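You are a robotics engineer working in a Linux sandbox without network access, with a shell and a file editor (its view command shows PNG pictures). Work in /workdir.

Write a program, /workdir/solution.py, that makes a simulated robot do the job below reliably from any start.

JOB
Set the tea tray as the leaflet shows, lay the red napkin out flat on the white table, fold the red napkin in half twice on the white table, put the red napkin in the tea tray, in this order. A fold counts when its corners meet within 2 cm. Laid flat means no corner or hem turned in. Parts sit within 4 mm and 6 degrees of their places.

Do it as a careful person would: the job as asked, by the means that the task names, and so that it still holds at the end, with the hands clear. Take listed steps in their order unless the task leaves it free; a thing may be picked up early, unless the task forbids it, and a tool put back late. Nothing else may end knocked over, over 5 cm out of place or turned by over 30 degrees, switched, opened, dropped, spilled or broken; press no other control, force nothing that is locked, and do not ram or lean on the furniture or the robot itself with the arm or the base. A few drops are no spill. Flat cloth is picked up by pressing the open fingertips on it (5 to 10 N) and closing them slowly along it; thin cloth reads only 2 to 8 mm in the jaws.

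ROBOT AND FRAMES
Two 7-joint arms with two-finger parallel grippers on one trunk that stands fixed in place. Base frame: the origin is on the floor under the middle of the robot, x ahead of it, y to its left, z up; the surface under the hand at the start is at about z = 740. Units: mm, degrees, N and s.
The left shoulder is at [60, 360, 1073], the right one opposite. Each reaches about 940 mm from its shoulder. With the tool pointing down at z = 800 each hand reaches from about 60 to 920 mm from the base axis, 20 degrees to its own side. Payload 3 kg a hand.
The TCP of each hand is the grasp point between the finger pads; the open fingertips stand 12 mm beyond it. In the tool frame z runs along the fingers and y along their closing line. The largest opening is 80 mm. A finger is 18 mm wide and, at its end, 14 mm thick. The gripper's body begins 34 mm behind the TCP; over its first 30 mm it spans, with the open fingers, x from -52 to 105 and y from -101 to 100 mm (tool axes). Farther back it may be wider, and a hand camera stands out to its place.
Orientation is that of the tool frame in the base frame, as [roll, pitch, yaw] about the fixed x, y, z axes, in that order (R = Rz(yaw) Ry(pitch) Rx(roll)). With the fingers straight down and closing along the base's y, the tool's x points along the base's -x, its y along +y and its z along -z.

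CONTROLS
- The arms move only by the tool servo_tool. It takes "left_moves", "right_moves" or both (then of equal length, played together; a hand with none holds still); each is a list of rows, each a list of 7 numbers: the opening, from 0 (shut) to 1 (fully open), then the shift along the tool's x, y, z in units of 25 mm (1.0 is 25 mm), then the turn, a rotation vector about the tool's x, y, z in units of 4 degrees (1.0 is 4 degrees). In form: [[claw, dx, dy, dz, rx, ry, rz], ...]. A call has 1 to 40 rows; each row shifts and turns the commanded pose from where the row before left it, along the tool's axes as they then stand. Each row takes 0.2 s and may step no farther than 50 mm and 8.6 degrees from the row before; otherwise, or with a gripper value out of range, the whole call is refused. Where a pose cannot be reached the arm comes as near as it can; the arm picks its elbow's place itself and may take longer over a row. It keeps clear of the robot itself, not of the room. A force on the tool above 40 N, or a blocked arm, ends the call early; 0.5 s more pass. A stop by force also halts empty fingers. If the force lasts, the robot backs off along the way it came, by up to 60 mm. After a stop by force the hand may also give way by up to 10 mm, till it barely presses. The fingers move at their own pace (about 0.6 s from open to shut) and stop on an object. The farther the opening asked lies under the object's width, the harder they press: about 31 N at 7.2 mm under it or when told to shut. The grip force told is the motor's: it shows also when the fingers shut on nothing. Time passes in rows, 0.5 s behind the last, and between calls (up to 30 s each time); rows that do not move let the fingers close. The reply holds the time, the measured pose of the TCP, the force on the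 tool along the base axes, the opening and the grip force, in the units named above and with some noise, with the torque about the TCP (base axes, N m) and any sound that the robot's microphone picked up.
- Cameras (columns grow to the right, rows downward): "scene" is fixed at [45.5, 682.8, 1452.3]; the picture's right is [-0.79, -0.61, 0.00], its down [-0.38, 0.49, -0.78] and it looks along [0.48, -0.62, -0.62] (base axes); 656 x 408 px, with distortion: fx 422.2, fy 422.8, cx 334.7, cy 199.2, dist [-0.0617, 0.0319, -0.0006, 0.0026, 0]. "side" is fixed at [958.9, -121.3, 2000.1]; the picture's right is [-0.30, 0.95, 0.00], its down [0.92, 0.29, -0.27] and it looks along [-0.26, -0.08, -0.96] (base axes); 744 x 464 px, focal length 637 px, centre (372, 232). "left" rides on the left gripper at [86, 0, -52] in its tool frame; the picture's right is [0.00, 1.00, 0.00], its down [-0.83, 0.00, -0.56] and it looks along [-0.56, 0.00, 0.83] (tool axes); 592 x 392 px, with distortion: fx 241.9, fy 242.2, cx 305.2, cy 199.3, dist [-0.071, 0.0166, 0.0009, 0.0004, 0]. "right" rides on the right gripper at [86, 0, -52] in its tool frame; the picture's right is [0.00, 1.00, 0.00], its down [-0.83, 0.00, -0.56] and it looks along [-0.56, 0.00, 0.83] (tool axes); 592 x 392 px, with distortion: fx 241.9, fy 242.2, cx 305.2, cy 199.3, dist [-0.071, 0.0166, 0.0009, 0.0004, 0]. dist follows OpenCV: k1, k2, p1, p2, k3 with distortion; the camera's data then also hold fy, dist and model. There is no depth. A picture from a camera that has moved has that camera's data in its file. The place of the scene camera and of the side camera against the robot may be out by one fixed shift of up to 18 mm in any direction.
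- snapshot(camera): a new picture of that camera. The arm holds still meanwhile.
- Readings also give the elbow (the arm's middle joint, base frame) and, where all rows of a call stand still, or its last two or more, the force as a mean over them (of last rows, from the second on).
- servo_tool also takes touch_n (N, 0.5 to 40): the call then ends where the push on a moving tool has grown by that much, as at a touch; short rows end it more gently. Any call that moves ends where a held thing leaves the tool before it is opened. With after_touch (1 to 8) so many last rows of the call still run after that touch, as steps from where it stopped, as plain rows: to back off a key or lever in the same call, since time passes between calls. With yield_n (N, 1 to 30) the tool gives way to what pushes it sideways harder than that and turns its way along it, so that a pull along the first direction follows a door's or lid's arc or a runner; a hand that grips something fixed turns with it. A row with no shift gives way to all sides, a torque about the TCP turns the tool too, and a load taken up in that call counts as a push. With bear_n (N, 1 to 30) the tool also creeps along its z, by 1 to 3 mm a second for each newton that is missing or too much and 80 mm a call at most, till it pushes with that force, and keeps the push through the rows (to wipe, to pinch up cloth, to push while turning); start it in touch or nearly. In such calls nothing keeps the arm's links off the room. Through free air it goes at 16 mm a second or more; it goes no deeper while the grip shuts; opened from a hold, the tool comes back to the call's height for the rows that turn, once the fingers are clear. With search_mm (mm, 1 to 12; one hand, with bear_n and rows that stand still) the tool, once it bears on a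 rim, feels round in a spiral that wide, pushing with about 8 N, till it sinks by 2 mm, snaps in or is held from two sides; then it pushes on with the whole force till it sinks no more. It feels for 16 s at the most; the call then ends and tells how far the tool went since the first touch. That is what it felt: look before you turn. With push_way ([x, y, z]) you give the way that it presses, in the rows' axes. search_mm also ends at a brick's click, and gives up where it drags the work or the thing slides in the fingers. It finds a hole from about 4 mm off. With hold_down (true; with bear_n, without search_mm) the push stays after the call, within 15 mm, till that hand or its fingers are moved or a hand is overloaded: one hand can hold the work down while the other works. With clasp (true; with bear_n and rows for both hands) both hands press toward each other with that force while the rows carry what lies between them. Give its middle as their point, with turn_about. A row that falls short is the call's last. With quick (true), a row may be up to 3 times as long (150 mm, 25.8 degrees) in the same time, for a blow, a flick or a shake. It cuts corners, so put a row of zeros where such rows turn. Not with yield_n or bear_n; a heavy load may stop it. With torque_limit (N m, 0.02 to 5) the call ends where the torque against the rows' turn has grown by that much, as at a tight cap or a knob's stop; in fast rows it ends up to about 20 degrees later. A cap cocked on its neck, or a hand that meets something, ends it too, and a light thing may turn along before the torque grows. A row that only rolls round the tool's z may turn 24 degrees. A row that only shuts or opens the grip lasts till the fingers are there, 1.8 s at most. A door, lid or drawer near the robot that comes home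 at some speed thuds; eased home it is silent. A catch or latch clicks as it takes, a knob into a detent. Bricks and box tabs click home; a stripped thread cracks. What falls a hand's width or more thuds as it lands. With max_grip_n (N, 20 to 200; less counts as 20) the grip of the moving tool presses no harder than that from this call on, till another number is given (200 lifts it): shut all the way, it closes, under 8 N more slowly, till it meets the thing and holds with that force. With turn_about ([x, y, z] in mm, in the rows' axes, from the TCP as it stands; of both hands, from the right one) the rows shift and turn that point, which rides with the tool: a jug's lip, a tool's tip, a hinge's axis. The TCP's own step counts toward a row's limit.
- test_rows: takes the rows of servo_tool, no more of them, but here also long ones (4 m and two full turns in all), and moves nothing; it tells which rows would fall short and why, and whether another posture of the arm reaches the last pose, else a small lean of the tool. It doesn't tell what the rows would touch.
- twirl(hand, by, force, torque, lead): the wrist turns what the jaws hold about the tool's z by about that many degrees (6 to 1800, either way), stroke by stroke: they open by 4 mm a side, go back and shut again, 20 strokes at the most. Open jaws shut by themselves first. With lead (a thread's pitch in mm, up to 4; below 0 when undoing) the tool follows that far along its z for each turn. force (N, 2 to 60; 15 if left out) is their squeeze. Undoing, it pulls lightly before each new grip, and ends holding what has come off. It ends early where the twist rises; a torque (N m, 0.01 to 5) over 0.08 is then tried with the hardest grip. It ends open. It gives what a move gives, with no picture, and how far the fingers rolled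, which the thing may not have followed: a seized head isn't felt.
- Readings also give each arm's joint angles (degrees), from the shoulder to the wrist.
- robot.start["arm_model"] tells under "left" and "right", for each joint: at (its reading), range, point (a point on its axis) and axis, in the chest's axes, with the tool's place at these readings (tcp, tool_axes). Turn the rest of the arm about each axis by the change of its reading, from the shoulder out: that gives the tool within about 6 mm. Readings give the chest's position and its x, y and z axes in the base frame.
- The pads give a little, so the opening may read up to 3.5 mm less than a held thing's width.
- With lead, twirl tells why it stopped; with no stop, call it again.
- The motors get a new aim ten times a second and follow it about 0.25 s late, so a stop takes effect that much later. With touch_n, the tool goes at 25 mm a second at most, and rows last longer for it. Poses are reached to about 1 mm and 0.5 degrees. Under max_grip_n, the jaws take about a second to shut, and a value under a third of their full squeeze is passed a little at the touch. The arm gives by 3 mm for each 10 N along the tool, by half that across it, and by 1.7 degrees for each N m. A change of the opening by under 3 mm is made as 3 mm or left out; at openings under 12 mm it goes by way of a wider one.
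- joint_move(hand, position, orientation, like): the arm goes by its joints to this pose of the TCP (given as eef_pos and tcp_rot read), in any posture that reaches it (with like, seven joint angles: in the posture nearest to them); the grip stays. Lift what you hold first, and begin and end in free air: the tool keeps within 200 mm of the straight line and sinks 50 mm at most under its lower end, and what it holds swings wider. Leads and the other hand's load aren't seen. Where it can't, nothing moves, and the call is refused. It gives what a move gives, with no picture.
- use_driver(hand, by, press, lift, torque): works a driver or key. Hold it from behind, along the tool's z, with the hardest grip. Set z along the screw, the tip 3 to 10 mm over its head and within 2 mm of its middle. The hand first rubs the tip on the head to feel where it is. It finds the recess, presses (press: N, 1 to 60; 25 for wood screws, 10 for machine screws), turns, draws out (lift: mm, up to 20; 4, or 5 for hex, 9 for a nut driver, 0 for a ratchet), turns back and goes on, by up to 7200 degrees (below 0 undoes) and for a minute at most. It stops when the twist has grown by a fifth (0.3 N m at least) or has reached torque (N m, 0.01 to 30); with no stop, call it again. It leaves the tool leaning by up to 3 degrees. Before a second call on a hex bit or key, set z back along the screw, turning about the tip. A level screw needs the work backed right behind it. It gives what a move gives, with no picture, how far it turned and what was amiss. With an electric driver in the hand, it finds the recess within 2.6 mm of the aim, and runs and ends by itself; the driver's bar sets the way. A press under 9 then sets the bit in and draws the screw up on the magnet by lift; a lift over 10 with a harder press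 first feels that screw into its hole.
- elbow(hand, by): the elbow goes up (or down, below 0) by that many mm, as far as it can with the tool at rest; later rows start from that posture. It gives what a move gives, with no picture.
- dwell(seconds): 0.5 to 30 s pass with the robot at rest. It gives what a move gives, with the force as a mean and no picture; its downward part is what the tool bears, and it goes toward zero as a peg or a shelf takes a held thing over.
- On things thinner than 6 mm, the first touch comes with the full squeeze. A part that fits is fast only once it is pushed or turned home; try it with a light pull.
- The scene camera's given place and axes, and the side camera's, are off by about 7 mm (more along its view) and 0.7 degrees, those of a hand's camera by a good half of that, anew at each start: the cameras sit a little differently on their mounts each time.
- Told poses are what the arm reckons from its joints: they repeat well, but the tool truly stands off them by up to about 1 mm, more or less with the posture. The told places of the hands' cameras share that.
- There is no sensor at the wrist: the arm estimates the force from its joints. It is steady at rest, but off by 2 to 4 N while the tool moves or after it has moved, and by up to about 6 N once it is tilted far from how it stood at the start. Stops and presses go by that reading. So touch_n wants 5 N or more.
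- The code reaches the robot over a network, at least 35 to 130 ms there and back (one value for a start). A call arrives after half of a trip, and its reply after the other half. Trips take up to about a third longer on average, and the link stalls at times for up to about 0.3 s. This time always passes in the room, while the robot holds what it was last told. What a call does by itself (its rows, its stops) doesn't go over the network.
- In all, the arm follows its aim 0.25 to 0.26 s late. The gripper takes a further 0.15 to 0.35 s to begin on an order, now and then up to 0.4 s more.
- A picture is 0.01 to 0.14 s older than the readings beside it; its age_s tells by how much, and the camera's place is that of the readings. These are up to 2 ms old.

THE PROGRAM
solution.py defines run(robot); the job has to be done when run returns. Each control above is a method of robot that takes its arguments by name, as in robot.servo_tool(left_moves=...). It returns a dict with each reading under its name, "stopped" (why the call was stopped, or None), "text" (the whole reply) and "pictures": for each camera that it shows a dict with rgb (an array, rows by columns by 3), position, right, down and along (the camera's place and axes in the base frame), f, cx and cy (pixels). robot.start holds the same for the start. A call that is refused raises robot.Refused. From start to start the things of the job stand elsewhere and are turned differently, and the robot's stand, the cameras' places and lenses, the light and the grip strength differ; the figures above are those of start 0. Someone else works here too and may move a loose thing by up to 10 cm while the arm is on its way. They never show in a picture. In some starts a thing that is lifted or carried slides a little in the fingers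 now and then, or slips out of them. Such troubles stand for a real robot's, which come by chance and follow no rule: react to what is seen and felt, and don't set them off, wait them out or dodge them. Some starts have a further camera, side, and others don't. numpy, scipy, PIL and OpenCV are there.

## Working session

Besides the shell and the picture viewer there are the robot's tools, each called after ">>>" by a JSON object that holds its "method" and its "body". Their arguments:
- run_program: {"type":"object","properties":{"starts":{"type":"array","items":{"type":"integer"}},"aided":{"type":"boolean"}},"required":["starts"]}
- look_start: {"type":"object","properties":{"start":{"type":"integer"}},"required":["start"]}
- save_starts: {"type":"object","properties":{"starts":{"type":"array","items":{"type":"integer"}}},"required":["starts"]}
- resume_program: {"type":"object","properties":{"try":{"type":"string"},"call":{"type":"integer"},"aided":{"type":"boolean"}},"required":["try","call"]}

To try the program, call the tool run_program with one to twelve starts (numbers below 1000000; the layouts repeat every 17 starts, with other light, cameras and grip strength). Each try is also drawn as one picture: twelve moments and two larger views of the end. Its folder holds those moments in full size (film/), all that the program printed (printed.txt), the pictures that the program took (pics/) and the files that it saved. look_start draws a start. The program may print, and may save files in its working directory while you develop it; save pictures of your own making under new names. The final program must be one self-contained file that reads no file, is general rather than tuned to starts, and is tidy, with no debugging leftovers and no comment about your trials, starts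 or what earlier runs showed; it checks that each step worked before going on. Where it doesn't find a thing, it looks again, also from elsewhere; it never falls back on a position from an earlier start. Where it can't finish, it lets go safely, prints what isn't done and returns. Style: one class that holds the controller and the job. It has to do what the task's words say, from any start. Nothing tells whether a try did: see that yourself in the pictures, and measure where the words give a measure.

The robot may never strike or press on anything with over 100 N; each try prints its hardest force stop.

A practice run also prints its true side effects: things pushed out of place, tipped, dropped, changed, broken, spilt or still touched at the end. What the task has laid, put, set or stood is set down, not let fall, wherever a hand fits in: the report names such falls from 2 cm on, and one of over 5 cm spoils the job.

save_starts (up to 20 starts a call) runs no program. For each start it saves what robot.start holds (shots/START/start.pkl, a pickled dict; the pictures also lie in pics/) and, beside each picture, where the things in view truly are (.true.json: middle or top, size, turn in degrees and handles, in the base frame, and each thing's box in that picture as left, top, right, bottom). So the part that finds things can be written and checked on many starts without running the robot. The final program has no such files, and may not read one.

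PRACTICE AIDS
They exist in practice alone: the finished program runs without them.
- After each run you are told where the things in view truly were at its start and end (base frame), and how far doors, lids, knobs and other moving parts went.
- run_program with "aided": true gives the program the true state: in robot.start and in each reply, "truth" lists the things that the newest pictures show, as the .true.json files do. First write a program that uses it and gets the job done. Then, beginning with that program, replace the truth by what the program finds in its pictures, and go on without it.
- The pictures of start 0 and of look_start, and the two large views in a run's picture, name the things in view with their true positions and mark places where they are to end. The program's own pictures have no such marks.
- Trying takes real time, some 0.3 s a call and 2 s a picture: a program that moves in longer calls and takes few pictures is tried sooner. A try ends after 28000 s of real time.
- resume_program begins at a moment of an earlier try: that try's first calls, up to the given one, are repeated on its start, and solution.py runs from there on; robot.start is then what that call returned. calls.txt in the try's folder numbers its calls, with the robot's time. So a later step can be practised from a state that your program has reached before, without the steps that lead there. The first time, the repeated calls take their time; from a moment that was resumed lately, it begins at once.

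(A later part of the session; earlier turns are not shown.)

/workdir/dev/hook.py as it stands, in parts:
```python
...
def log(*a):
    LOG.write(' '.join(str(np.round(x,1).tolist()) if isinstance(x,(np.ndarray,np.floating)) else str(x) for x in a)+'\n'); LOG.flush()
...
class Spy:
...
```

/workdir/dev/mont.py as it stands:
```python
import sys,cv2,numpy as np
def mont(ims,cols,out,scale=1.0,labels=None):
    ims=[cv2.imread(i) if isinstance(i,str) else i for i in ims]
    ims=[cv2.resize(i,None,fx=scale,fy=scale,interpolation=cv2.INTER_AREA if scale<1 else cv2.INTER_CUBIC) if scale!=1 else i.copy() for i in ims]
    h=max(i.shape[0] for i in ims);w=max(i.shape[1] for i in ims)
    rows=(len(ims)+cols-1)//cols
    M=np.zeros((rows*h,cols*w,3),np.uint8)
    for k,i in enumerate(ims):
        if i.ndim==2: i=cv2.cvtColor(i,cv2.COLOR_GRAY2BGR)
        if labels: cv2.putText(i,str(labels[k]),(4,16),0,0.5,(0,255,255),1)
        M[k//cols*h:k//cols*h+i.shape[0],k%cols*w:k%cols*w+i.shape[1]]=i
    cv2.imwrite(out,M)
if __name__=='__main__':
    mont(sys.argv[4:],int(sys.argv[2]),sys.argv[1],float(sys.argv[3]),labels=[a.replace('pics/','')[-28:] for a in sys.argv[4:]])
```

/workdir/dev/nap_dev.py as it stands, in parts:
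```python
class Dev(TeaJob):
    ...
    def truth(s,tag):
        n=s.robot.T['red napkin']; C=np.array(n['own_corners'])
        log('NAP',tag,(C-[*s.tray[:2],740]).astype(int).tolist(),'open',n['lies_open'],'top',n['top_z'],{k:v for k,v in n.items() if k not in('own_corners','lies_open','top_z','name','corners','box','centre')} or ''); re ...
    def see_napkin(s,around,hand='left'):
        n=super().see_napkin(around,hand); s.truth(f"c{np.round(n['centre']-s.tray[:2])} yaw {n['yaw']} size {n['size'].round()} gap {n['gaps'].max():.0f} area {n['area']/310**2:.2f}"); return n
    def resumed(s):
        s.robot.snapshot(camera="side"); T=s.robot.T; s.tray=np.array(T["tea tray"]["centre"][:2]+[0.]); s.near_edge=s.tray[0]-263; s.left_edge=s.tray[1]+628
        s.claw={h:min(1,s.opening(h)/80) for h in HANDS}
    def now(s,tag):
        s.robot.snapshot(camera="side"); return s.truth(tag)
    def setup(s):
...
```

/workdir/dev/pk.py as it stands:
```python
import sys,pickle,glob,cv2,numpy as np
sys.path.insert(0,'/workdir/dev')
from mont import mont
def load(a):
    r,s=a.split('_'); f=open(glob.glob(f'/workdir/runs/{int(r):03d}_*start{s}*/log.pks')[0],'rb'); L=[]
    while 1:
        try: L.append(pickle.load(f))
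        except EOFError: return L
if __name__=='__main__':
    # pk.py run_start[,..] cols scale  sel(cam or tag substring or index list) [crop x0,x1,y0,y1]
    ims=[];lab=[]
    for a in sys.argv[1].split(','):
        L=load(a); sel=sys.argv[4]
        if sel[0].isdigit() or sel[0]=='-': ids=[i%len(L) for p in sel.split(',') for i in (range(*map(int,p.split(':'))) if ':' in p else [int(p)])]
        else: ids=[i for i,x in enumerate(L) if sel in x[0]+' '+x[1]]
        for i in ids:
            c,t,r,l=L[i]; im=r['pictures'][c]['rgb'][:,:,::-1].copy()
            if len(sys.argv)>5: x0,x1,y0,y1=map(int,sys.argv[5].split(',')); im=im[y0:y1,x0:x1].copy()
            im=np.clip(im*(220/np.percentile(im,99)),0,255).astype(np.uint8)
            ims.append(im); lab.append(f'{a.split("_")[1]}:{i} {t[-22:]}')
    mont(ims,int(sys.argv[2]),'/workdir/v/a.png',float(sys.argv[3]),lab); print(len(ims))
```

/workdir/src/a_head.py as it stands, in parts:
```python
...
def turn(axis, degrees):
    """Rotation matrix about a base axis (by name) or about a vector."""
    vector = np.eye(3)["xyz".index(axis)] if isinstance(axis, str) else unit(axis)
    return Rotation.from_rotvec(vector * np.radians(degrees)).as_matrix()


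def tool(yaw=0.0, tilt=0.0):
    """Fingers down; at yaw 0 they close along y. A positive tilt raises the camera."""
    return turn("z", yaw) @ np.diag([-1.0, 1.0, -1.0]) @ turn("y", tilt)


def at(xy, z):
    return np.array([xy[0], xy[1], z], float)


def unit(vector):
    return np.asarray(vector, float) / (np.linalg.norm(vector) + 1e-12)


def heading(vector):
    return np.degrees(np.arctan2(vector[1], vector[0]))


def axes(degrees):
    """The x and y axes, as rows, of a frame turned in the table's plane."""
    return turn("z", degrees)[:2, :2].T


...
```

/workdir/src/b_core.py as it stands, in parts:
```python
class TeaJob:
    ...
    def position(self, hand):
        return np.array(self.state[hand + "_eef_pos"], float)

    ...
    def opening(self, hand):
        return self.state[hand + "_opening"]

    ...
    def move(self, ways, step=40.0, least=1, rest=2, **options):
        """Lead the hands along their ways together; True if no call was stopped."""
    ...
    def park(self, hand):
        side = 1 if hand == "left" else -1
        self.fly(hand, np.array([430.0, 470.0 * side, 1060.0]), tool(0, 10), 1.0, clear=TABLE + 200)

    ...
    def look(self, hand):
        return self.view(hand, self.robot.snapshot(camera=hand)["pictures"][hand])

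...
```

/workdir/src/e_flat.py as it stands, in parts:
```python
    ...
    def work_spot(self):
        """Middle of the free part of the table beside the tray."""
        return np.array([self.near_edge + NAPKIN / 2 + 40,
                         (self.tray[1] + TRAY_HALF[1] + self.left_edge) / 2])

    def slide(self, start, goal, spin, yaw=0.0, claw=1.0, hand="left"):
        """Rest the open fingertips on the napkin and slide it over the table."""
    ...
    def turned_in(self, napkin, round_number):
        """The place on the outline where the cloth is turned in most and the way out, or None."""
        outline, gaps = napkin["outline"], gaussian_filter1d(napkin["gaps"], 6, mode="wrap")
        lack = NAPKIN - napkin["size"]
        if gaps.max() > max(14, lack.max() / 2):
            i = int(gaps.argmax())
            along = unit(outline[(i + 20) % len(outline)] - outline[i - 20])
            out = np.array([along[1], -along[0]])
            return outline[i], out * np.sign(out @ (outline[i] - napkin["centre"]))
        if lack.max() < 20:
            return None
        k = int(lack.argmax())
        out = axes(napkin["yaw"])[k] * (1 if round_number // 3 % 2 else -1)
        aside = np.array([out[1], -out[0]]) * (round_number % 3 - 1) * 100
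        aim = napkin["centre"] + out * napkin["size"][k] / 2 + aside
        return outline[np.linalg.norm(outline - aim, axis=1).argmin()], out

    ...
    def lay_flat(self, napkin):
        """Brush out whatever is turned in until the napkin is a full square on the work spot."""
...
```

View /workdir/v/a.png

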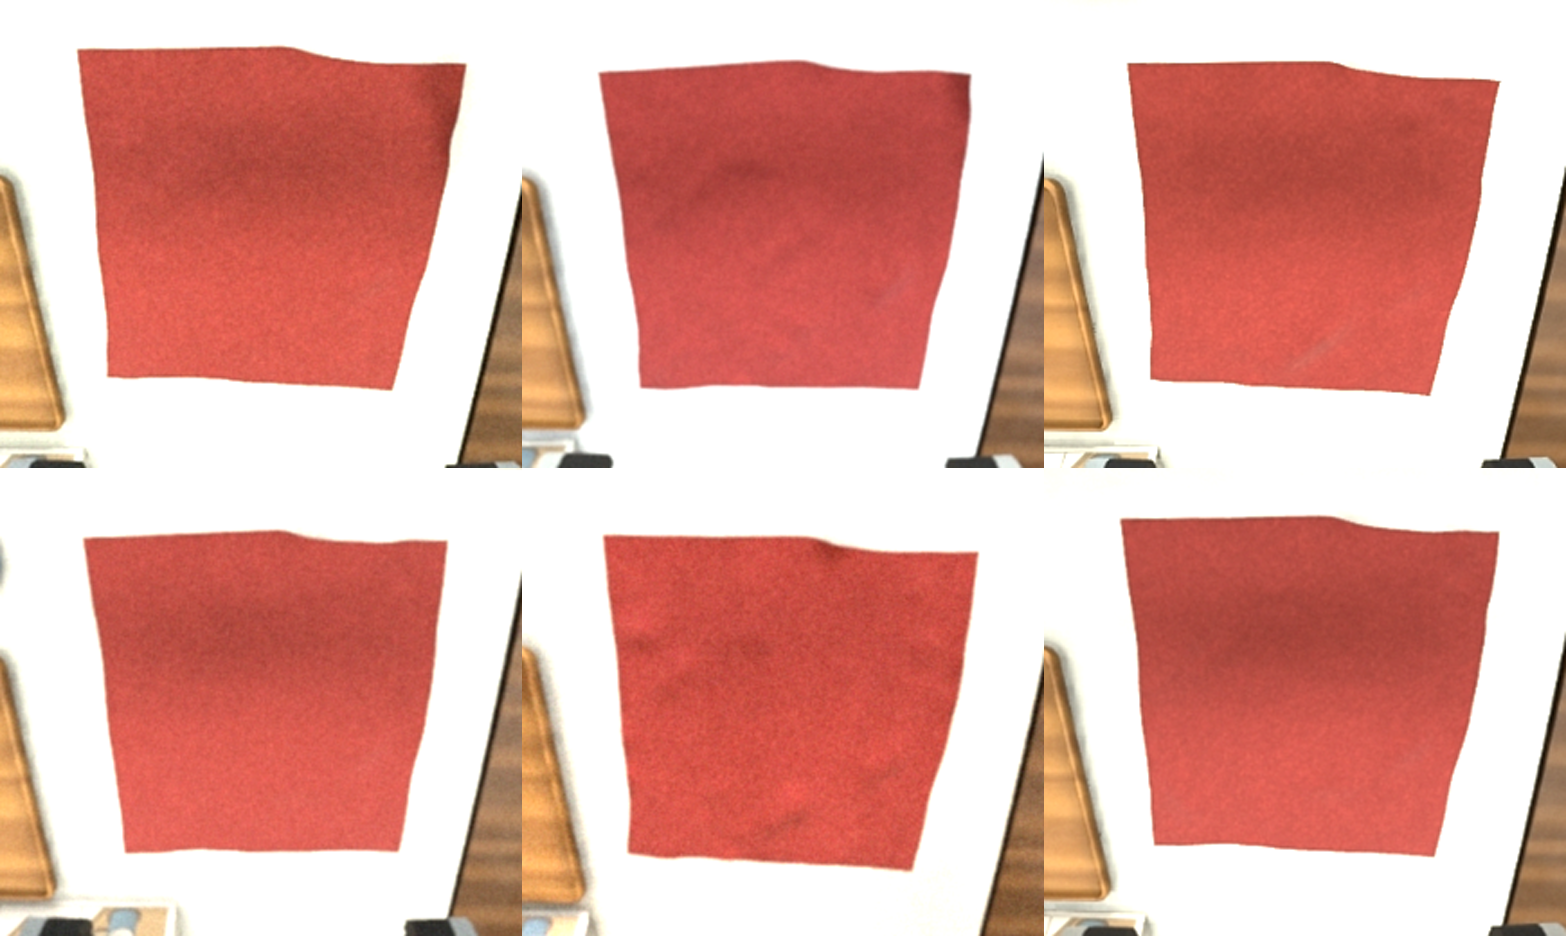

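```bash
cd /workdir; cat > dev/e9.py <<'E'
class X(Dev):
    def both(s,pts,Q,claw=None,**kw): return s.move({h:[(p[h],Q[h],claw) for p in pts] for h in Q},**kw)
    def fold(s,A,B,Q,inset,H,end,zend,lean,pull=0,ids=None,w=40):
        u=unit(sum(B[h]-A[h] for h in A)); g={h:A[h]+u*inset for h in A}
        s.both([{h:at(g[h],900) for h in A}],Q,w/80); s.both([{h:at(g[h],772) for h in A}],Q); s.both([{h:at(g[h],757) for h in A}],Q,rest=0)
        s.move({h:[(None,None,None),(None,None,0)] for h in A},least=[5,4],rest=2,bear_n=7)
        log('PINCH',[s.opening(h) for h in A]); C0=s.now('pinched')
        z0=753
        if pull:
            s.both([{h:at(g[h],785) for h in A},{h:at(g[h]-u*pull,790) for h in A}],Q,step=15); g={h:g[h]-u*pull for h in A}; z0=790
            C=s.now('pulled'); B={h:B[h]+C[ids[h]]-C0[ids[h]] for h in A}
        e={h:B[h]-u*end for h in A}; ax=[-u[1],u[0],0]
        ts=np.linspace(0,1,13)[1:]
        ways={h:[(at(g[h]+(e[h]-g[h])*(1-np.cos(np.pi*t))/2,z0*(1-t)+(753+zend)*t+(H-(z0-753)/2)*np.sin(np.pi*t)),turn(ax,lean*t)@Q[h],0) for t in ts] for h in A}
        s.move({h:w[:7] for h,w in ways.items()},step=20); s.robot.tag=' mid'; [s.look(h) for h in A]; s.truth('mid')
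        s.move({h:w[7:] for h,w in ways.items()},step=20); s.robot.tag=' end'; [s.look(h) for h in A]; s.truth('end'); s.robot.tag=''
        log('HOLD',[s.opening(h) for h in A])
        s.move({h:[(None,None,.3),(None,None,None),(at(e[h]+u*20,830),None,None)] for h in A},least=[1,2,4],rest=0)
def run(robot):
    s=X(Spy(robot)); s.setup(); L=s.L
    s.WIDE=.6
    H,end,zend,lean,g2={6:(120,40,8,0,'mid'),2:(90,40,8,0,'corner'),4:(120,30,15,20,-12),8:(140,40,20,0,-15),12:(100,30,15,20,'corner'),16:(120,40,8,0,-15)}[L]
    n=s.lay_flat(s.see_napkin(s.work_spot())); C=s.truth('flat'); log('VAR',H,end,zend,lean,g2)
    v=unit(C[2]-C[3]); yaw=heading(v)-90
    s.fold({'left':C[2]-v*16,'right':C[3]+v*16},{'left':C[1]-v*16,'right':C[0]+v*16},{'left':tool(yaw-90),'right':tool(yaw+90)},32,H,end,zend,lean,60,{'left':1,'right':0})
    s.park('right'); n=s.see_napkin(s.work_spot()); C=s.truth('fold1'); log('ERR1',C[3]-C[0],C[2]-C[1])
    if g2 not in('mid','corner'):
        s.slide(n['centre'],s.work_spot(),-90-n['yaw'],yaw=0,claw=.8); n=s.see_napkin(s.work_spot()); K=n['corners']; v=unit(K[1]-K[0]); yaw=heading(v)-90
        s.fold({'left':K[1]-v*20,'right':K[0]+v*16},{'left':K[2]-v*20,'right':K[3]+v*16},{'left':tool(yaw-90,g2),'right':tool(yaw+90,g2)},32,H,end,zend,lean)
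        s.park('right')
    else:
        K=n['corners']; d=20 if g2=='corner' else 60; u=axes(n['yaw'])[0]
        s.fold({'left':K[2]-u*d},{'left':K[3]-u*d},{'left':tool(n['yaw'])},32,H,end,zend,lean)
    n=s.see_napkin(s.work_spot()); C=s.truth('fold2'); log('ERR2',C-C.mean(0),np.linalg.norm(C[:,None]-C,axis=2).max())
E
cat src/a_head.py src/b_core.py src/e_flat.py dev/hook.py dev/nap_dev.py dev/e9.py > solution.py
cat > dev/g.sh <<'E'
#!/bin/bash
# g.sh run pattern-from  starts...
r=$1; from=$2; shift; shift
for s in "$@"; do echo == $s; sed -n "/$from/,\$p" /workdir/runs/$(printf %03d $r)_start$s/log.txt | grep -E "^[A-Z]|STOP" | sed 's/, /,/g; s/\.0\b//g' | cut -c1-150; done
E
chmod +x dev/g.sh
```

```text
(no output)
```

>>> {"method": "run_program", "body": {"starts": [2,4,6,8,12,16], "aided": true}}

```text
start 2: the program ran to its end; ended at 198 s after 85 calls; force stops 0; side effects: none; picture: runs/010_start2/film.png
truly, at the start (base frame, mm): tea glass middle [459.0, -109.0, 784.0], turned 72.0 degrees; tea infuser middle [479.0, -538.0, 776.0], turned -97.0 degrees; sugar pot middle [464.0, -427.0, 768.0], turned -91.0 degrees; sugar pot lid middle [456.0, -192.0, 756.0], turned 86.0 degrees; milk jug middle [457.0, -340.0, 774.0], turned -67.0 degrees; red napkin middle [684.0, 133.0, 744.0], its own corners [[712.0, 90.0, 741.0], [843.0, 268.0, 741.0], [643.0, 113.0, 741.0], [520.0, 8.0, 741.0]], 71% lying open; white table top [725.0, -217.0, 740.0], turned 90.0 degrees; tea tray top [675.0, -262.0, 747.0], turned -90.0 degrees; tea tray middle [675.0, -310.0, 750.0], turned -90.0 degrees; pizza box lid flap middle [608.0, 440.0, 741.0], turned to 0.0 degrees (shut 90.0, open 0.0)
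truly, at the end (base frame, mm): tea glass middle [459.0, -107.0, 768.0], turned 33.0 degrees; tea infuser middle [479.0, -538.0, 776.0], turned -97.0 degrees; sugar pot middle [464.0, -427.0, 768.0], turned -91.0 degrees; sugar pot lid middle [588.0, -439.0, 763.0], turned 85.0 degrees; milk jug middle [457.0, -340.0, 774.0], turned -67.0 degrees; red napkin middle [635.0, 60.0, 746.0], its own corners [[683.0, -53.0, 741.0], [679.0, 244.0, 753.0], [644.0, 9.0, 759.0], [657.0, -42.0, 743.0]], 35% lying open; white table top [725.0, -217.0, 740.0], turned 90.0 degrees; tea tray top [675.0, -262.0, 747.0], turned -90.0 degrees; tea tray middle [675.0, -310.0, 750.0], turned -90.0 degrees
truly, parts that move: pizza box lid flap turns from 90 (shut) to 0 (open) degrees: 0 at the start, 0 to 0 on the way, 0 at the end; pizza box right lid wing turns from 90 (shut) to 0 (open) degrees: 0 at the start, 0 to 0 on the way, 0 at the end; pizza box lid turns from 90 (shut) to 0 (open) degrees: 0 at the start, 0 to 0 on the way, 0 at the end; pizza box right back ear turns from 90 (shut) to 0 (open) degrees: 0 at the start, 0 to 0 on the way, 0 at the end; pizza box back wall turns from 90 (shut) to 0 (open) degrees: -0 at the start, -0 to -0 on the way, -0 at the end; pizza box left lid wing turns from 90 (shut) to 0 (open) degrees: 0 at the start, 0 to 0 on the way, 0 at the end

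start 4: the program ran to its end; ended at 211 s after 94 calls; force stops 0; side effects: none; picture: runs/010_start4/film.png
truly, at the start (base frame, mm): tea glass middle [372.0, -89.0, 784.0], turned 69.0 degrees; tea infuser middle [379.0, -534.0, 776.0], turned -179.0 degrees; sugar pot middle [490.0, -608.0, 768.0], turned -135.0 degrees; sugar pot lid middle [388.0, -200.0, 756.0], turned 163.0 degrees; milk jug middle [329.0, -315.0, 774.0], turned 27.0 degrees; red napkin middle [588.0, 85.0, 744.0], its own corners [[623.0, 48.0, 741.0], [724.0, 243.0, 741.0], [551.0, 58.0, 741.0], [447.0, -65.0, 741.0]], 70% lying open; white table top [625.0, -217.0, 740.0], turned 90.0 degrees; tea tray top [575.0, -262.0, 747.0], turned -90.0 degrees; tea tray middle [575.0, -310.0, 750.0], turned -90.0 degrees
truly, at the end (base frame, mm): tea glass middle [660.0, -440.0, 791.0], turned 69.0 degrees; tea infuser middle [379.0, -534.0, 776.0], turned -179.0 degrees; sugar pot middle [490.0, -608.0, 768.0], turned -135.0 degrees; sugar pot lid middle [489.0, -438.0, 763.0], turned 164.0 degrees; milk jug middle [329.0, -315.0, 774.0], turned 27.0 degrees; red napkin middle [605.0, 106.0, 748.0], its own corners [[569.0, 100.0, 748.0], [651.0, 52.0, 741.0], [636.0, 30.0, 742.0], [600.0, 67.0, 755.0]], 21% lying open; white table top [625.0, -217.0, 740.0], turned 90.0 degrees; tea tray top [575.0, -262.0, 747.0], turned -90.0 degrees; tea tray middle [575.0, -310.0, 750.0], turned -90.0 degrees
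truly, parts that move: pizza box lid flap turns from 90 (shut) to 0 (open) degrees: 0 at the start, 0 to 0 on the way, 0 at the end; pizza box right lid wing turns from 90 (shut) to 0 (open) degrees: 0 at the start, 0 to 0 on the way, 0 at the end; pizza box lid turns from 90 (shut) to 0 (open) degrees: 0 at the start, 0 to 0 on the way, 0 at the end; pizza box left lid wing turns from 90 (shut) to 0 (open) degrees: 0 at the start, 0 to 0 on the way, 0 at the end; pizza box right back ear turns from 90 (shut) to 0 (open) degrees: 0 at the start, 0 to 0 on the way, 0 at the end; pizza box back wall turns from 90 (shut) to 0 (open) degrees: -0 at the start, -0 to -0 on the way, -0 at the end; pizza box left back ear turns from 90 (shut) to 0 (open) degrees: 0 at the start, 0 to 0 on the way, 0 at the end

start 6: the program ran to its end; ended at 177 s after 77 calls; force stops 0; side effects: none; picture: runs/010_start6/film.png
truly, at the start (base frame, mm): tea glass middle [416.0, 10.0, 784.0], turned 124.0 degrees; tea infuser middle [437.0, -465.0, 776.0], turned 53.0 degrees; sugar pot middle [417.0, -356.0, 768.0], turned 29.0 degrees; sugar pot lid middle [424.0, -104.0, 756.0], turned 105.0 degrees; milk jug middle [437.0, -193.0, 774.0], turned 101.0 degrees; red napkin middle [546.0, 214.0, 744.0], its own corners [[584.0, 180.0, 741.0], [671.0, 381.0, 741.0], [512.0, 185.0, 741.0], [416.0, 53.0, 741.0]], 70% lying open; white table top [675.0, -117.0, 740.0], turned 90.0 degrees; tea tray top [625.0, -162.0, 747.0], turned -90.0 degrees; tea tray middle [625.0, -210.0, 750.0], turned -90.0 degrees; leaflet middle [891.0, -250.0, 873.0], turned -87.0 degrees
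truly, at the end (base frame, mm): tea glass middle [711.0, -339.0, 791.0], turned 123.0 degrees; tea infuser middle [437.0, -465.0, 776.0], turned 53.0 degrees; sugar pot middle [417.0, -356.0, 768.0], turned 29.0 degrees; sugar pot lid middle [540.0, -337.0, 763.0], turned 104.0 degrees; milk jug middle [437.0, -193.0, 774.0], turned 101.0 degrees; red napkin middle [579.0, 126.0, 748.0], its own corners [[622.0, 33.0, 741.0], [647.0, 192.0, 741.0], [583.0, 106.0, 763.0], [611.0, 37.0, 751.0]], 27% lying open; white table top [675.0, -117.0, 740.0], turned 90.0 degrees; tea tray top [625.0, -162.0, 747.0], turned -90.0 degrees
truly, parts that move: pizza box lid flap turns from 90 (shut) to 0 (open) degrees: 0 at the start, 0 to 0 on the way, 0 at the end; pizza box right lid wing turns from 90 (shut) to 0 (open) degrees: 0 at the start, 0 to 0 on the way, 0 at the end; pizza box lid turns from 90 (shut) to 0 (open) degrees: 0 at the start, 0 to 0 on the way, 0 at the end; pizza box left lid wing turns from 90 (shut) to 0 (open) degrees: 0 at the start, 0 to 0 on the way, 0 at the end

start 8: the program ran to its end; ended at 191 s after 90 calls; force stops 0; side effects: none; picture: runs/010_start8/film.png
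truly, at the start (base frame, mm): tea glass middle [434.0, -35.0, 784.0], turned 114.0 degrees; tea infuser middle [467.0, -451.0, 776.0], turned 146.0 degrees; sugar pot middle [435.0, -319.0, 768.0], turned 94.0 degrees; sugar pot lid middle [401.0, -123.0, 756.0], turned 77.0 degrees; milk jug middle [443.0, -208.0, 774.0], turned -90.0 degrees; red napkin middle [637.0, 171.0, 744.0], its own corners [[671.0, 133.0, 741.0], [777.0, 326.0, 741.0], [600.0, 146.0, 741.0], [492.0, 25.0, 741.0]], 70% lying open; white table top [675.0, -117.0, 740.0], turned 90.0 degrees; tea tray top [625.0, -162.0, 747.0], turned -90.0 degrees; tea tray middle [625.0, -210.0, 750.0], turned -90.0 degrees; leaflet middle [892.0, -188.0, 873.0], turned -89.0 degrees
truly, at the end (base frame, mm): tea glass middle [710.0, -339.0, 791.0], turned 113.0 degrees; tea infuser middle [467.0, -451.0, 776.0], turned 146.0 degrees; sugar pot middle [435.0, -319.0, 768.0], turned 94.0 degrees; sugar pot lid middle [538.0, -338.0, 763.0], turned 78.0 degrees; milk jug middle [443.0, -208.0, 774.0], turned -90.0 degrees; red napkin middle [636.0, 206.0, 747.0], its own corners [[586.0, 309.0, 741.0], [690.0, 162.0, 740.0], [685.0, 195.0, 743.0], [642.0, 175.0, 752.0]], 22% lying open; white table top [675.0, -117.0, 740.0], turned 90.0 degrees; tea tray top [625.0, -162.0, 747.0], turned -90.0 degrees; tea tray middle [625.0, -210.0, 750.0], turned -90.0 degrees
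truly, parts that move: pizza box lid flap turns from 90 (shut) to 0 (open) degrees: 0 at the start, 0 to 0 on the way, 0 at the end; pizza box right lid wing turns from 90 (shut) to 0 (open) degrees: 0 at the start, 0 to 0 on the way, 0 at the end; pizza box lid turns from 90 (shut) to 0 (open) degrees: 0 at the start, 0 to 0 on the way, 0 at the end; pizza box left lid wing turns from 90 (shut) to 0 (open) degrees: 0 at the start, 0 to 0 on the way, 0 at the end

start 12: the program ran to its end; ended at 156 s after 75 calls; force stops 0; side effects: none; picture: runs/010_start12/film.png
truly, at the start (base frame, mm): tea glass middle [501.0, -24.0, 784.0], turned 87.0 degrees; tea infuser middle [470.0, -502.0, 776.0], turned -30.0 degrees; sugar pot middle [420.0, -335.0, 768.0], turned 45.0 degrees; sugar pot lid middle [414.0, -101.0, 756.0], turned 109.0 degrees; milk jug middle [423.0, -228.0, 774.0], turned 96.0 degrees; red napkin middle [651.0, 157.0, 744.0], its own corners [[678.0, 115.0, 741.0], [816.0, 285.0, 741.0], [609.0, 139.0, 741.0], [481.0, 39.0, 741.0]], 70% lying open; white table top [675.0, -167.0, 740.0], turned 90.0 degrees; tea tray top [625.0, -212.0, 747.0], turned -90.0 degrees; tea tray middle [625.0, -260.0, 750.0], turned -90.0 degrees; leaflet middle [874.0, -157.0, 873.0], turned -90.0 degrees
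truly, at the end (base frame, mm): tea glass middle [711.0, -389.0, 791.0], turned 87.0 degrees; tea infuser middle [470.0, -502.0, 776.0], turned -30.0 degrees; sugar pot middle [420.0, -335.0, 768.0], turned 45.0 degrees; sugar pot lid middle [539.0, -388.0, 763.0], turned 106.0 degrees; milk jug middle [423.0, -228.0, 774.0], turned 96.0 degrees; red napkin middle [592.0, 100.0, 749.0], its own corners [[624.0, 1.0, 741.0], [668.0, 253.0, 741.0], [625.0, 62.0, 754.0], [620.0, 10.0, 743.0]], 33% lying open; white table top [675.0, -167.0, 740.0], turned 90.0 degrees; tea tray top [625.0, -212.0, 747.0], turned -90.0 degrees; tea tray middle [625.0, -260.0, 750.0], turned -90.0 degrees
truly, parts that move: pizza box lid flap turns from 90 (shut) to 0 (open) degrees: 0 at the start, 0 to 0 on the way, 0 at the end; pizza box right lid wing turns from 90 (shut) to 0 (open) degrees: 0 at the start, 0 to 0 on the way, 0 at the end; pizza box lid turns from 90 (shut) to 0 (open) degrees: 0 at the start, 0 to 0 on the way, 0 at the end; pizza box left lid wing turns from 90 (shut) to 0 (open) degrees: 0 at the start, 0 to 0 on the way, 0 at the end; pizza box back wall turns from 90 (shut) to 0 (open) degrees: -0 at the start, -0 to -0 on the way, -0 at the end

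start 16: the program crashed; ended at 447 s after 180 calls; force stops 0; side effects: none; picture: runs/010_start16/film.png
truly, at the start (base frame, mm): tea glass middle [406.0, 2.0, 784.0], turned 94.0 degrees; tea infuser middle [416.0, -468.0, 776.0], turned -29.0 degrees; sugar pot middle [425.0, -294.0, 768.0], turned 115.0 degrees; sugar pot lid middle [407.0, -94.0, 756.0], turned 47.0 degrees; milk jug middle [382.0, -188.0, 774.0], turned -86.0 degrees; red napkin middle [613.0, 210.0, 744.0], its own corners [[648.0, 173.0, 741.0], [750.0, 368.0, 741.0], [577.0, 184.0, 741.0], [471.0, 61.0, 741.0]], 71% lying open; white table top [675.0, -117.0, 740.0], turned 90.0 degrees; tea tray top [625.0, -162.0, 747.0], turned -90.0 degrees; tea tray middle [625.0, -210.0, 750.0], turned -90.0 degrees; pizza box lid flap middle [558.0, 540.0, 741.0], turned to 0.0 degrees (shut 90.0, open 0.0)
truly, at the end (base frame, mm): tea glass middle [712.0, -339.0, 791.0], turned 94.0 degrees; tea infuser middle [416.0, -468.0, 776.0], turned -29.0 degrees; sugar pot middle [425.0, -294.0, 768.0], turned 115.0 degrees; sugar pot lid middle [538.0, -339.0, 763.0], turned 47.0 degrees; milk jug middle [382.0, -188.0, 774.0], turned -86.0 degrees; red napkin middle [572.0, 177.0, 741.0], its own corners [[723.0, 10.0, 741.0], [734.0, 322.0, 741.0], [423.0, 338.0, 741.0], [412.0, 28.0, 741.0]], 96% lying open; white table top [675.0, -117.0, 740.0], turned 90.0 degrees; tea tray top [625.0, -162.0, 747.0], turned -90.0 degrees; tea tray middle [625.0, -210.0, 750.0], turned -90.0 degrees
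truly, parts that move: pizza box lid flap turns from 90 (shut) to 0 (open) degrees: 0 at the start, 0 to 0 on the way, 0 at the end; pizza box right lid wing turns from 90 (shut) to 0 (open) degrees: 0 at the start, 0 to 0 on the way, 0 at the end; pizza box lid turns from 90 (shut) to 0 (open) degrees: 0 at the start, 0 to 0 on the way, 0 at the end; pizza box left lid wing turns from 90 (shut) to 0 (open) degrees: 0 at the start, 0 to 0 on the way, 0 at the end
Traceback (most recent call last):
  File "solution.py", line 353, in run
    n=s.lay_flat(s.see_napkin(s.work_spot())); C=s.truth('flat'); log('VAR',H,end,zend,lean,g2)
  File "solution.py", line 278, in lay_flat
    raise RuntimeError("the napkin does not lie flat")
RuntimeError: the napkin does not lie flat
```

```bash
cd /workdir; dev/g.sh 10 "NAP flat" 2 4 6 8 12 16 | grep -v -E "NAP (pinched|pulled|mid|fold)"
```

```text
== 2
NAP flat [[87,252,3],[87,559,1],[-222,564,6],[-221,257,1]] open 0.95 top 749 
VAR 90 40 8 0 corner
PINCH [2.4,2.3]
NAP end [[2,251,1],[2,561,1],[-32,562,2],[-31,257,2]] open 0.44 top 764 
HOLD [2.3,2.3]
NAP c[-63. 410.] yaw 0 size [140. 321.] gap 6 area 0.44 [[3,250,1],[3,560,1],[-25,563,15],[-32,255,2]] open 0.44 top 758 
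ERR1 [-35,5] [-28,3]
PINCH [2.2]
NAP end [[8,257,1],[5,554,13],[-36,299,2],[-19,269,3]] open 0.34 top 774 
HOLD [2.2]
NAP c[-46. 406.] yaw 0 size [165. 296.] gap 74 area 0.35 [[8,257,1],[4,554,13],[-31,319,19],[-18,268,3]] open 0.35 top 774 
ERR2 [[17.2,-92.5],[13.2,204.5],[-21.8,-30.5],[-8.8,-81.5]] 297
== 4
NAP flat [[88,242,1],[95,548,1],[-219,556,1],[-215,246,1]] open 0.97 top 746 
VAR 120 30 15 20 -12
PINCH [2,2.4]
NAP end [[-6,238,1],[0,550,1],[-20,549,10],[-30,244,14]] open 0.42 top 771 
HOLD [2,2.4]
NAP c[-53. 396.] yaw -6.5 size [156. 323.] gap 22 area 0.47 [[-4,238,1],[1,549,1],[11,549,3],[-28,239,3]] open 0.47 top 758 
ERR1 [-24,1] [10,0]
NAP c[-69. 410.] yaw 1 size [321. 159.] gap 25 area 0.47 [[-216,334,1],[90,373,1],[92,363,3],[-220,358,3]] open 0.47 top 758 
PINCH [3.6,3.1]
NAP end [[-5,418,6],[76,366,1],[64,345,2],[37,363,12]] open 0.21 top 767 
HOLD [2.4,1.9]
NAP c[ 27. 415.] yaw -18 size [128. 181.] gap 24 area 0.20 [[-6,410,8],[76,362,1],[61,340,2],[25,377,15]] open 0.21 top 781 
ERR2 [[-45,37.8],[37,-10.2],[22,-32.2],[-14,4.8]] 96.9
== 6
NAP flat [[90,249,1],[92,555,1],[-219,560,1],[-215,250,1]] open 0.97 top 746 
VAR 120 40 8 0 mid
PINCH [2.2,2.2]
NAP end [[-5,239,1],[2,555,1],[-30,556,3],[-31,253,5]] open 0.42 top 767 
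HOLD [2.2,2.2]
NAP c[-51. 403.] yaw 0 size [142. 320.] gap 9 area 0.44 [[-3,241,1],[3,554,1],[-31,551,3],[-17,245,11]] open 0.46 top 758 
ERR1 [-14,4] [-34,-3]
PINCH [2]
NAP end [[-3,243,1],[20,401,1],[-39,301,40],[-13,247,11]] open 0.26 top 780 
HOLD [2]
NAP c[-52. 351.] yaw -0.5 size [144. 216.] gap 49 area 0.25 [[-3,243,1],[22,402,1],[-42,316,23],[-14,247,11]] open 0.27 top 779 
ERR2 [[6.2,-59],[31.2,100],[-32.8,14],[-4.8,-55]] 161
== 8
NAP flat [[86,246,1],[86,554,1],[-223,558,1],[-223,250,1]] open 0.96 top 746 
VAR 140 40 20 0 -15
PINCH [2.4,2.1]
NAP end [[-15,246,1],[-8,550,1],[-24,554,5],[-22,249,4]] open 0.42 top 776 
HOLD [2.4,2.1]
NAP c[-51. 403.] yaw -0.5 size [142. 322.] gap 12 area 0.44 [[-15,245,1],[-8,550,1],[-31,551,3],[-21,250,3]] open 0.45 top 772 
ERR1 [-6,5] [-23,1]
NAP c[-68. 413.] yaw 5.5 size [321. 148.] gap 14 area 0.45 [[-223,362,1],[83,376,1],[82,398,3],[-228,363,1]] open 0.47 top 758 
PINCH [2.1,2.4]
NAP end [[-28,522,1],[65,372,1],[60,405,3],[20,378,16]] open 0.21 top 775 
HOLD [2.1,2.4]
NAP c[ 14. 434.] yaw 0 size [136. 174.] gap 18 area 0.21 [[-39,519,1],[65,372,0],[60,405,3],[17,385,12]] open 0.22 top 779 
ERR2 [[-64.8,98.8],[39.2,-48.2],[34.2,-15.2],[-8.8,-35.2]] 180.1
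== 12
NAP flat [[86,256,1],[86,563,1],[-222,568,1],[-225,261,1]] open 0.96 top 745 
VAR 100 30 15 20 corner
PINCH [2,2.4]
NAP end [[-7,252,1],[5,560,1],[-29,565,9],[-30,260,14]] open 0.43 top 771 
HOLD [2,2.4]
NAP c[-54. 407.] yaw -2.5 size [140. 312.] gap 8 area 0.42 [[-7,252,1],[5,560,1],[-5,566,4],[-24,254,3]] open 0.46 top 756 
ERR1 [-17,2] [-10,6]
PINCH [3.1]
NAP end [[-1,261,1],[43,511,1],[-12,313,23],[-6,270,2]] open 0.33 top 780 
HOLD [3.1]
NAP c[-42. 385.] yaw -1 size [157. 244.] gap 61 area 0.28 [[-1,261,1],[43,513,1],[0,322,14],[-5,270,3]] open 0.33 top 782 
ERR2 [[-10.2,-80.5],[33.8,171.5],[-9.2,-19.5],[-14.2,-71.5]] 255.8
== 16
```

```bash
cd /workdir; head -12 runs/010_start2/log.txt | cut -c1-200; grep NAP runs/010_start16/log.txt | sed -n '9,14p' | cut -c1-70; python3 dev/pk.py 10_4,10_8 5 0.53 -10:0
```

```text
  #1 [3] park/setup left n=11 [430.2, 470.2, 1061.0] [180.0, -9.8, 180.0] F [-1.1, -0.4, -1.3] open 80.0 
  #2 [5] setup right n=10 [459.2, -108.5, 880.7] [180.0, 0.0, 180.0] F [1.0, -0.7, 0.4] open 80.0 
  #3 [8] setup right n=4 [458.6, -108.9, 807.5] [180.0, 0.0, 180.0] F [0.1, -1.3, 0.5] open 56.8 
  #4 [10] setup right n=17 [546.6, -205.8, 899.8] [179.7, -0.2, 179.7] F [0.6, -0.9, 1.4] open 3.4 STOP stopped in row 6 (right hand): the held thing left the tool; the commanded pose is now the measu
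  #5 [18] setup right n=40 [649.9, -318.0, 858.8] [179.8, -0.1, 179.8] F [1.1, 0.0, 0.7] open 0.0 
  #6 [27] setup right n=40 [753.3, -429.7, 817.8] [179.7, -0.1, 179.8] F [-0.3, -1.0, 1.1] open 0.0 
  #7 [30] setup right n=6 [760.7, -438.2, 815.1] [179.7, -0.1, 179.7] F [-0.5, -1.5, 0.2] open 80.0 
  #8 [34] setup right n=18 [456.2, -192.7, 830.0] [-179.9, 0.1, -90.1] F [0.3, -0.6, 1.2] open 44.0 
  #9 [36] setup right n=4 [455.9, -192.1, 767.1] [-179.9, 0.1, -89.8] F [-0.3, -1.3, -0.4] open 16.6 
  #10 [40] setup right n=15 [588.1, -439.2, 782.3] [179.8, -0.2, -90.1] F [-1.0, -0.5, 0.6] open 16.6 
  #11 [42] setup right n=5 [588.4, -439.2, 774.6] [179.8, -0.2, -90.1] F [-0.6, -0.4, 2.2] open 44.5 
  #12 [46] park/setup right n=18 [429.4, -470.2, 1059.4] [179.8, -10.0, -179.8] F [0.5, -0.8, 0.1] open 80.0 
NAP c[-64. 390.] yaw -1.0 size [311. 309.] gap 52 area 0.88 [[-6, 280,
NAP c[-74. 408.] yaw -2.5 size [315. 312.] gap 43 area 0.94 [[-21, 295
NAP c[-53. 386.] yaw -1.0 size [318. 320.] gap 15 area 0.99 [[98, 220,
NAP c[-54. 386.] yaw -1.0 size [318. 320.] gap 15 area 0.99 [[98, 220,
NAP c[-54. 386.] yaw -1.0 size [318. 320.] gap 15 area 0.99 [[98, 220,
NAP c[-53. 386.] yaw -1.0 size [318. 320.] gap 15 area 0.99 [[98, 220,
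20
```

View /workdir/v/a.png

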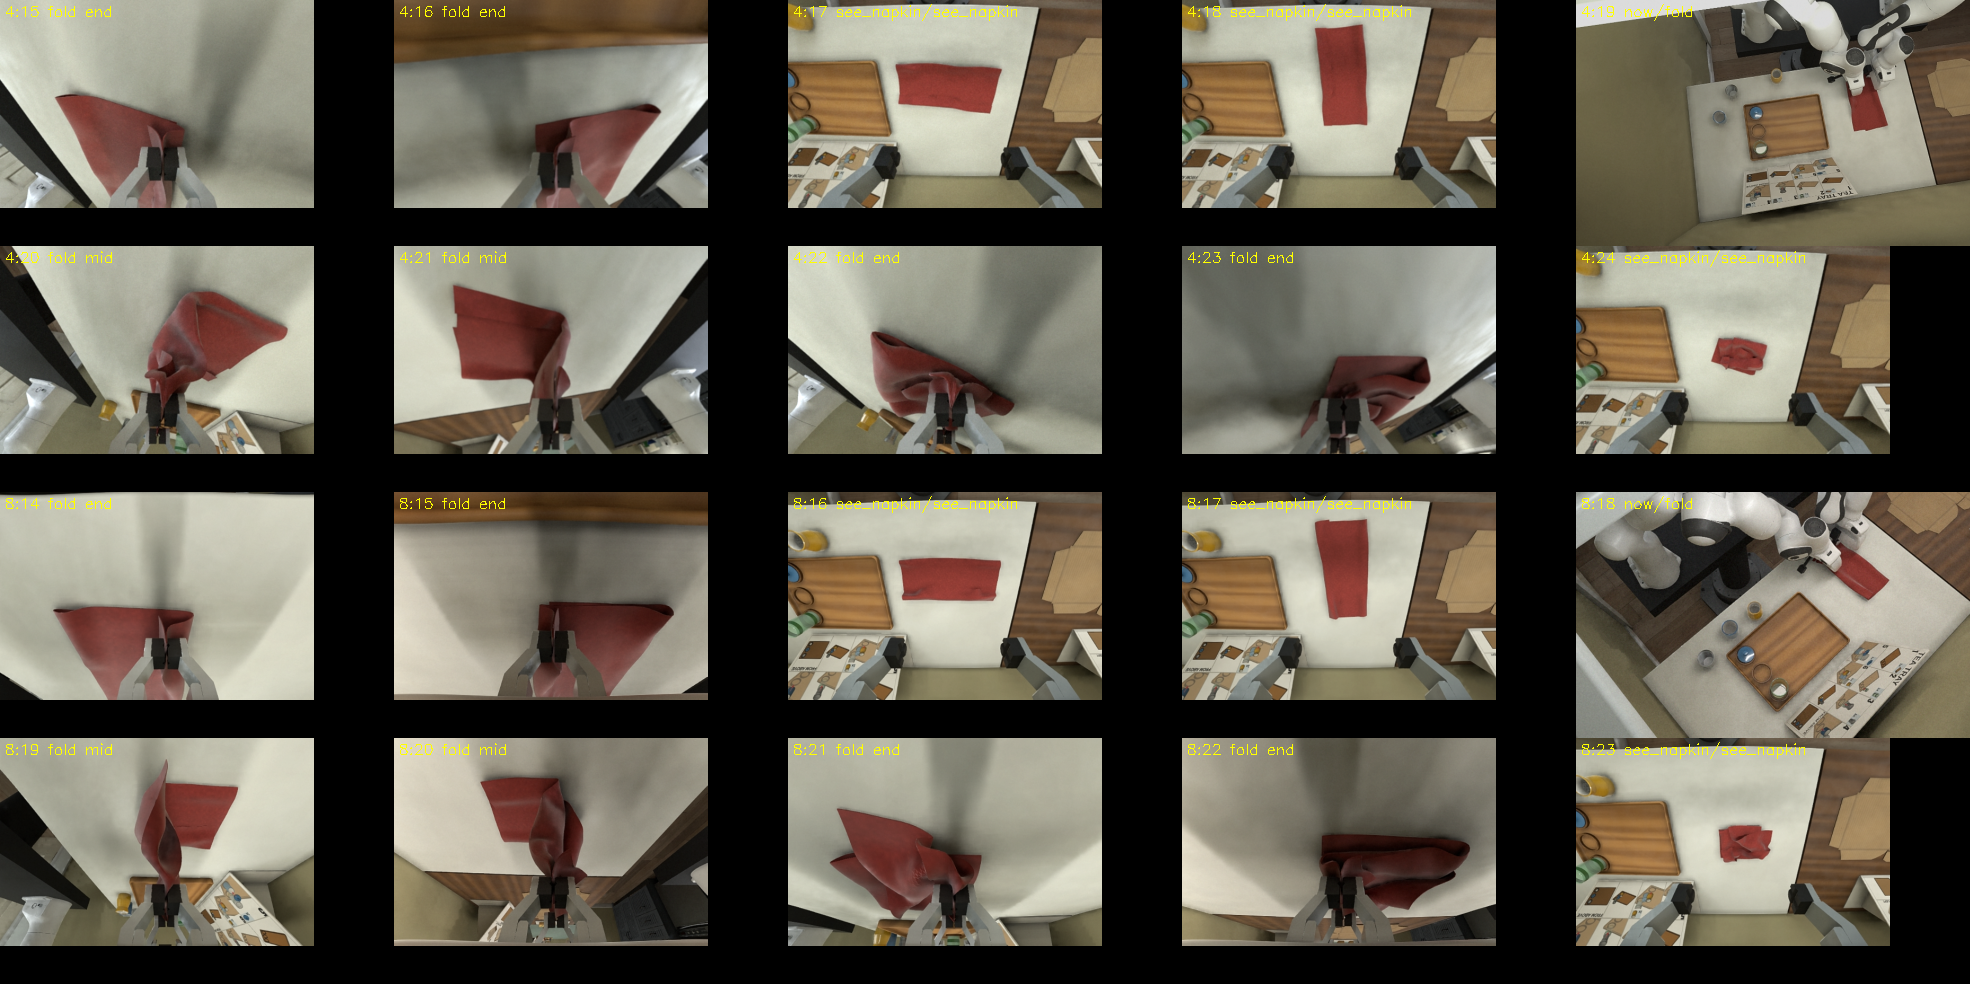

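```bash
cd /workdir; for s in 4 8 12; do grep -B2 "NAP flat" runs/010_start$s/log.txt | grep snap; done
sed -i 's/gaps.max() > max(14, /gaps.max() > max(20, /' src/e_flat.py
cat >> dev/nap_dev.py <<'E'
    def both(s,pts,Q,claw=None,**kw): return s.move({h:[(p[h],Q[h],claw) for p in pts] for h in Q},**kw)
def counter():
    import os
    for i in range(1000):
        try: os.close(os.open(f'/workdir/dev/cnt/{i}',os.O_CREAT|os.O_EXCL)); return i
        except FileExistsError: pass
E
cat > dev/e10.py <<'E'
class X(Dev):
    def midfold(s,g,Q,w,N,rows):
        v=unit(g['left']-g['right']); u=np.array([v[1],-v[0]])
        s.both([{h:at(g[h],900) for h in g}],Q,w/80); s.both([{h:at(g[h],780) for h in g}],Q); s.both([{h:at(g[h],758) for h in g}],Q,rest=0)
        s.move({h:[(None,None,None),(None,None,0)] for h in g},least=[6,rows],rest=3,bear_n=N)
        log('PINCH',[s.opening(h) for h in g],[s.position(h)[2] for h in g]); s.now('pinched')
        P=lambda d,z:{h:at(g[h]+u*d,753+z) for h in g}
        s.both([P(0,60),P(40,165)],Q,step=20); s.robot.tag=' up'; [s.look(h) for h in g]; s.now('up')
        s.both([P(20,140),P(-30,100),P(-110,25),P(-135,8)],Q,step=15); s.robot.tag=' end'; [s.look(h) for h in g]; s.truth('end'); s.robot.tag=''
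        log('HOLD',[s.opening(h) for h in g])
        s.move({h:[(None,None,.4),(None,None,None),(P(-135,70)[h],None,None)] for h in g},least=[1,2,4],rest=0)
def run(robot):
    s=X(Spy(robot)); s.resumed(); k=counter()
    w,N,rows,side=[(56,10,6,20),(44,14,6,20),(70,7,6,20)][k%3]; log('VAR',k,w,N,rows,side)
    C=s.now('flat'); v=unit(C[2]-C[3]+C[1]-C[0]); yaw=heading(v)-90
    s.midfold({'left':(C[1]+C[2])/2-v*20,'right':(C[0]+C[3])/2+v*20},{'left':tool(yaw-90),'right':tool(yaw+90)},40,7,4)
    s.park('right'); n=s.see_napkin(s.work_spot()); C=s.truth('fold1'); log('ERR1',C[3]-C[0],C[2]-C[1])
    s.slide(n['centre'],s.work_spot(),-90-n['yaw'],yaw=0,claw=.8); n=s.see_napkin(s.work_spot()); C=s.truth('turned')
    a,b=(C[0]+C[3])/2,(C[1]+C[2])/2; u=unit(b-a); v=np.array([-u[1],u[0]]); yaw=heading(u); m=(a+b)/2
    s.midfold({'left':m+v*(n['size'][1]-22),'right':m+v*side},{'left':tool(yaw-90,-15),'right':tool(yaw+90,-15)},w,N,rows)
    s.park('right'); n=s.see_napkin(s.work_spot()); C=s.truth('fold2'); log('ERR2',C-C.mean(0),np.linalg.norm(C[:,None]-C,axis=2).max())
E
rm -rf dev/cnt; mkdir dev/cnt; cat src/a_head.py src/b_core.py src/e_flat.py dev/hook.py dev/nap_dev.py dev/e10.py > solution.py
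```

```text
  #56 snap left 10 see_napkin/see_napkin/lay_flat
  #52 snap left 9 see_napkin/see_napkin/lay_flat
  #46 snap left 8 see_napkin/see_napkin/lay_flat
```

>>> {"method": "resume_program", "body": {"try": "010_start12", "call": 46, "aided": true}}

```text
start 12: the program ran to its end; ended at 175 s after 40 calls; force stops 0; side effects: none; picture: runs/011_start12/film.png
truly, at the start (base frame, mm): tea glass middle [501.0, -24.0, 784.0], turned 87.0 degrees; tea infuser middle [470.0, -502.0, 776.0], turned -30.0 degrees; sugar pot middle [420.0, -335.0, 768.0], turned 45.0 degrees; sugar pot lid middle [414.0, -101.0, 756.0], turned 109.0 degrees; milk jug middle [423.0, -228.0, 774.0], turned 96.0 degrees; red napkin middle [651.0, 157.0, 744.0], its own corners [[678.0, 115.0, 741.0], [816.0, 285.0, 741.0], [609.0, 139.0, 741.0], [481.0, 39.0, 741.0]], 70% lying open; white table top [675.0, -167.0, 740.0], turned 90.0 degrees; tea tray top [625.0, -212.0, 747.0], turned -90.0 degrees; tea tray middle [625.0, -260.0, 750.0], turned -90.0 degrees; leaflet middle [874.0, -157.0, 873.0], turned -90.0 degrees
truly, at the end (base frame, mm): tea glass middle [711.0, -389.0, 791.0], turned 87.0 degrees; tea infuser middle [470.0, -502.0, 776.0], turned -30.0 degrees; sugar pot middle [420.0, -335.0, 768.0], turned 45.0 degrees; sugar pot lid middle [539.0, -388.0, 763.0], turned 106.0 degrees; milk jug middle [423.0, -228.0, 774.0], turned 96.0 degrees; red napkin middle [476.0, 150.0, 746.0], its own corners [[522.0, 95.0, 740.0], [551.0, 64.0, 741.0], [572.0, 82.0, 741.0], [560.0, 109.0, 741.0]], 28% lying open; white table top [675.0, -167.0, 740.0], turned 90.0 degrees; tea tray top [625.0, -212.0, 747.0], turned -90.0 degrees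; tea tray middle [625.0, -260.0, 750.0], turned -90.0 degrees
truly, parts that move: pizza box lid flap turns from 90 (shut) to 0 (open) degrees: 0 at the start, 0 to 0 on the way, 0 at the end; pizza box right lid wing turns from 90 (shut) to 0 (open) degrees: 0 at the start, 0 to 0 on the way, 0 at the end; pizza box lid turns from 90 (shut) to 0 (open) degrees: 0 at the start, 0 to 0 on the way, 0 at the end; pizza box left lid wing turns from 90 (shut) to 0 (open) degrees: 0 at the start, 0 to 0 on the way, 0 at the end; pizza box back wall turns from 90 (shut) to 0 (open) degrees: -0 at the start, -0 to -0 on the way, -0 at the end
```

```bash
cd /workdir; ls dev/cnt; dev/g.sh 11 "VAR" 12;  python3 dev/pk.py 11_12 5 0.53 2:20
```

```text
0
== 12
VAR 0 56 10 6 20
NAP flat [[86,256,1],[86,563,1],[-222,568,1],[-225,261,1]] open 0.96 top 745 
PINCH [2.4,2.4] [np.float64(753.4),np.float64(753.8)]
NAP pinched [[69,253,1],[68,565,1],[-204,574,1],[-203,256,1]] open 0.88 top 757 
NAP up [[-19,252,23],[-25,560,17],[-48,567,18],[-36,259,21]] open 0.11 top 916 
NAP end [[-65,252,2],[-61,562,2],[-66,571,1],[-70,258,1]] open 0.49 top 763 
HOLD [2,2.4]
NAP c[-135.  409.] yaw -1 size [155. 310.] gap 10 area 0.47 [[-65,252,2],[-61,562,2],[-66,571,1],[-70,258,1]] open 0.51 top 754 
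NAP fold1 [[-65,252,2],[-61,562,2],[-66,571,1],[-70,258,1]] open 0.51 top 754 
ERR1 [-5,6] [-5,9]
NAP c[-61. 404.] yaw 2 size [310. 155.] gap 9 area 0.47 [[-220,327,2],[89,339,2],[98,344,1],[-215,331,1]] open 0.5 top 754 
NAP turned [[-220,327,2],[89,339,2],[98,344,1],[-215,331,1]] open 0.5 top 754 
PINCH [3.4,3.1] [np.float64(755.3),np.float64(756.4)]
NAP pinched [[-198,332,2],[61,331,2],[78,340,1],[-196,337,1]] open 0.45 top 766 
NAP up [[-36,357,21],[-2,333,34],[-2,344,13],[-26,357,13]] open 0.11 top 918 
NAP end [[-103,355,0],[-74,325,1],[-54,342,1],[-65,369,1]] open 0.25 top 770 
HOLD [2,3.1]
NAP c[-138.  407.] yaw 2 size [165. 170.] gap 21 area 0.25 [[-103,355,0],[-74,324,1],[-53,342,1],[-65,369,1]] open 0.28 top 773 
NAP fold2 [[-103,355,0],[-74,324,1],[-53,342,1],[-65,369,1]] open 0.28 top 773 
ERR2 [[-29.2,7.5],[-0.2,-23.5],[20.8,-5.5],[8.8,21.5]] 51.7
18
```

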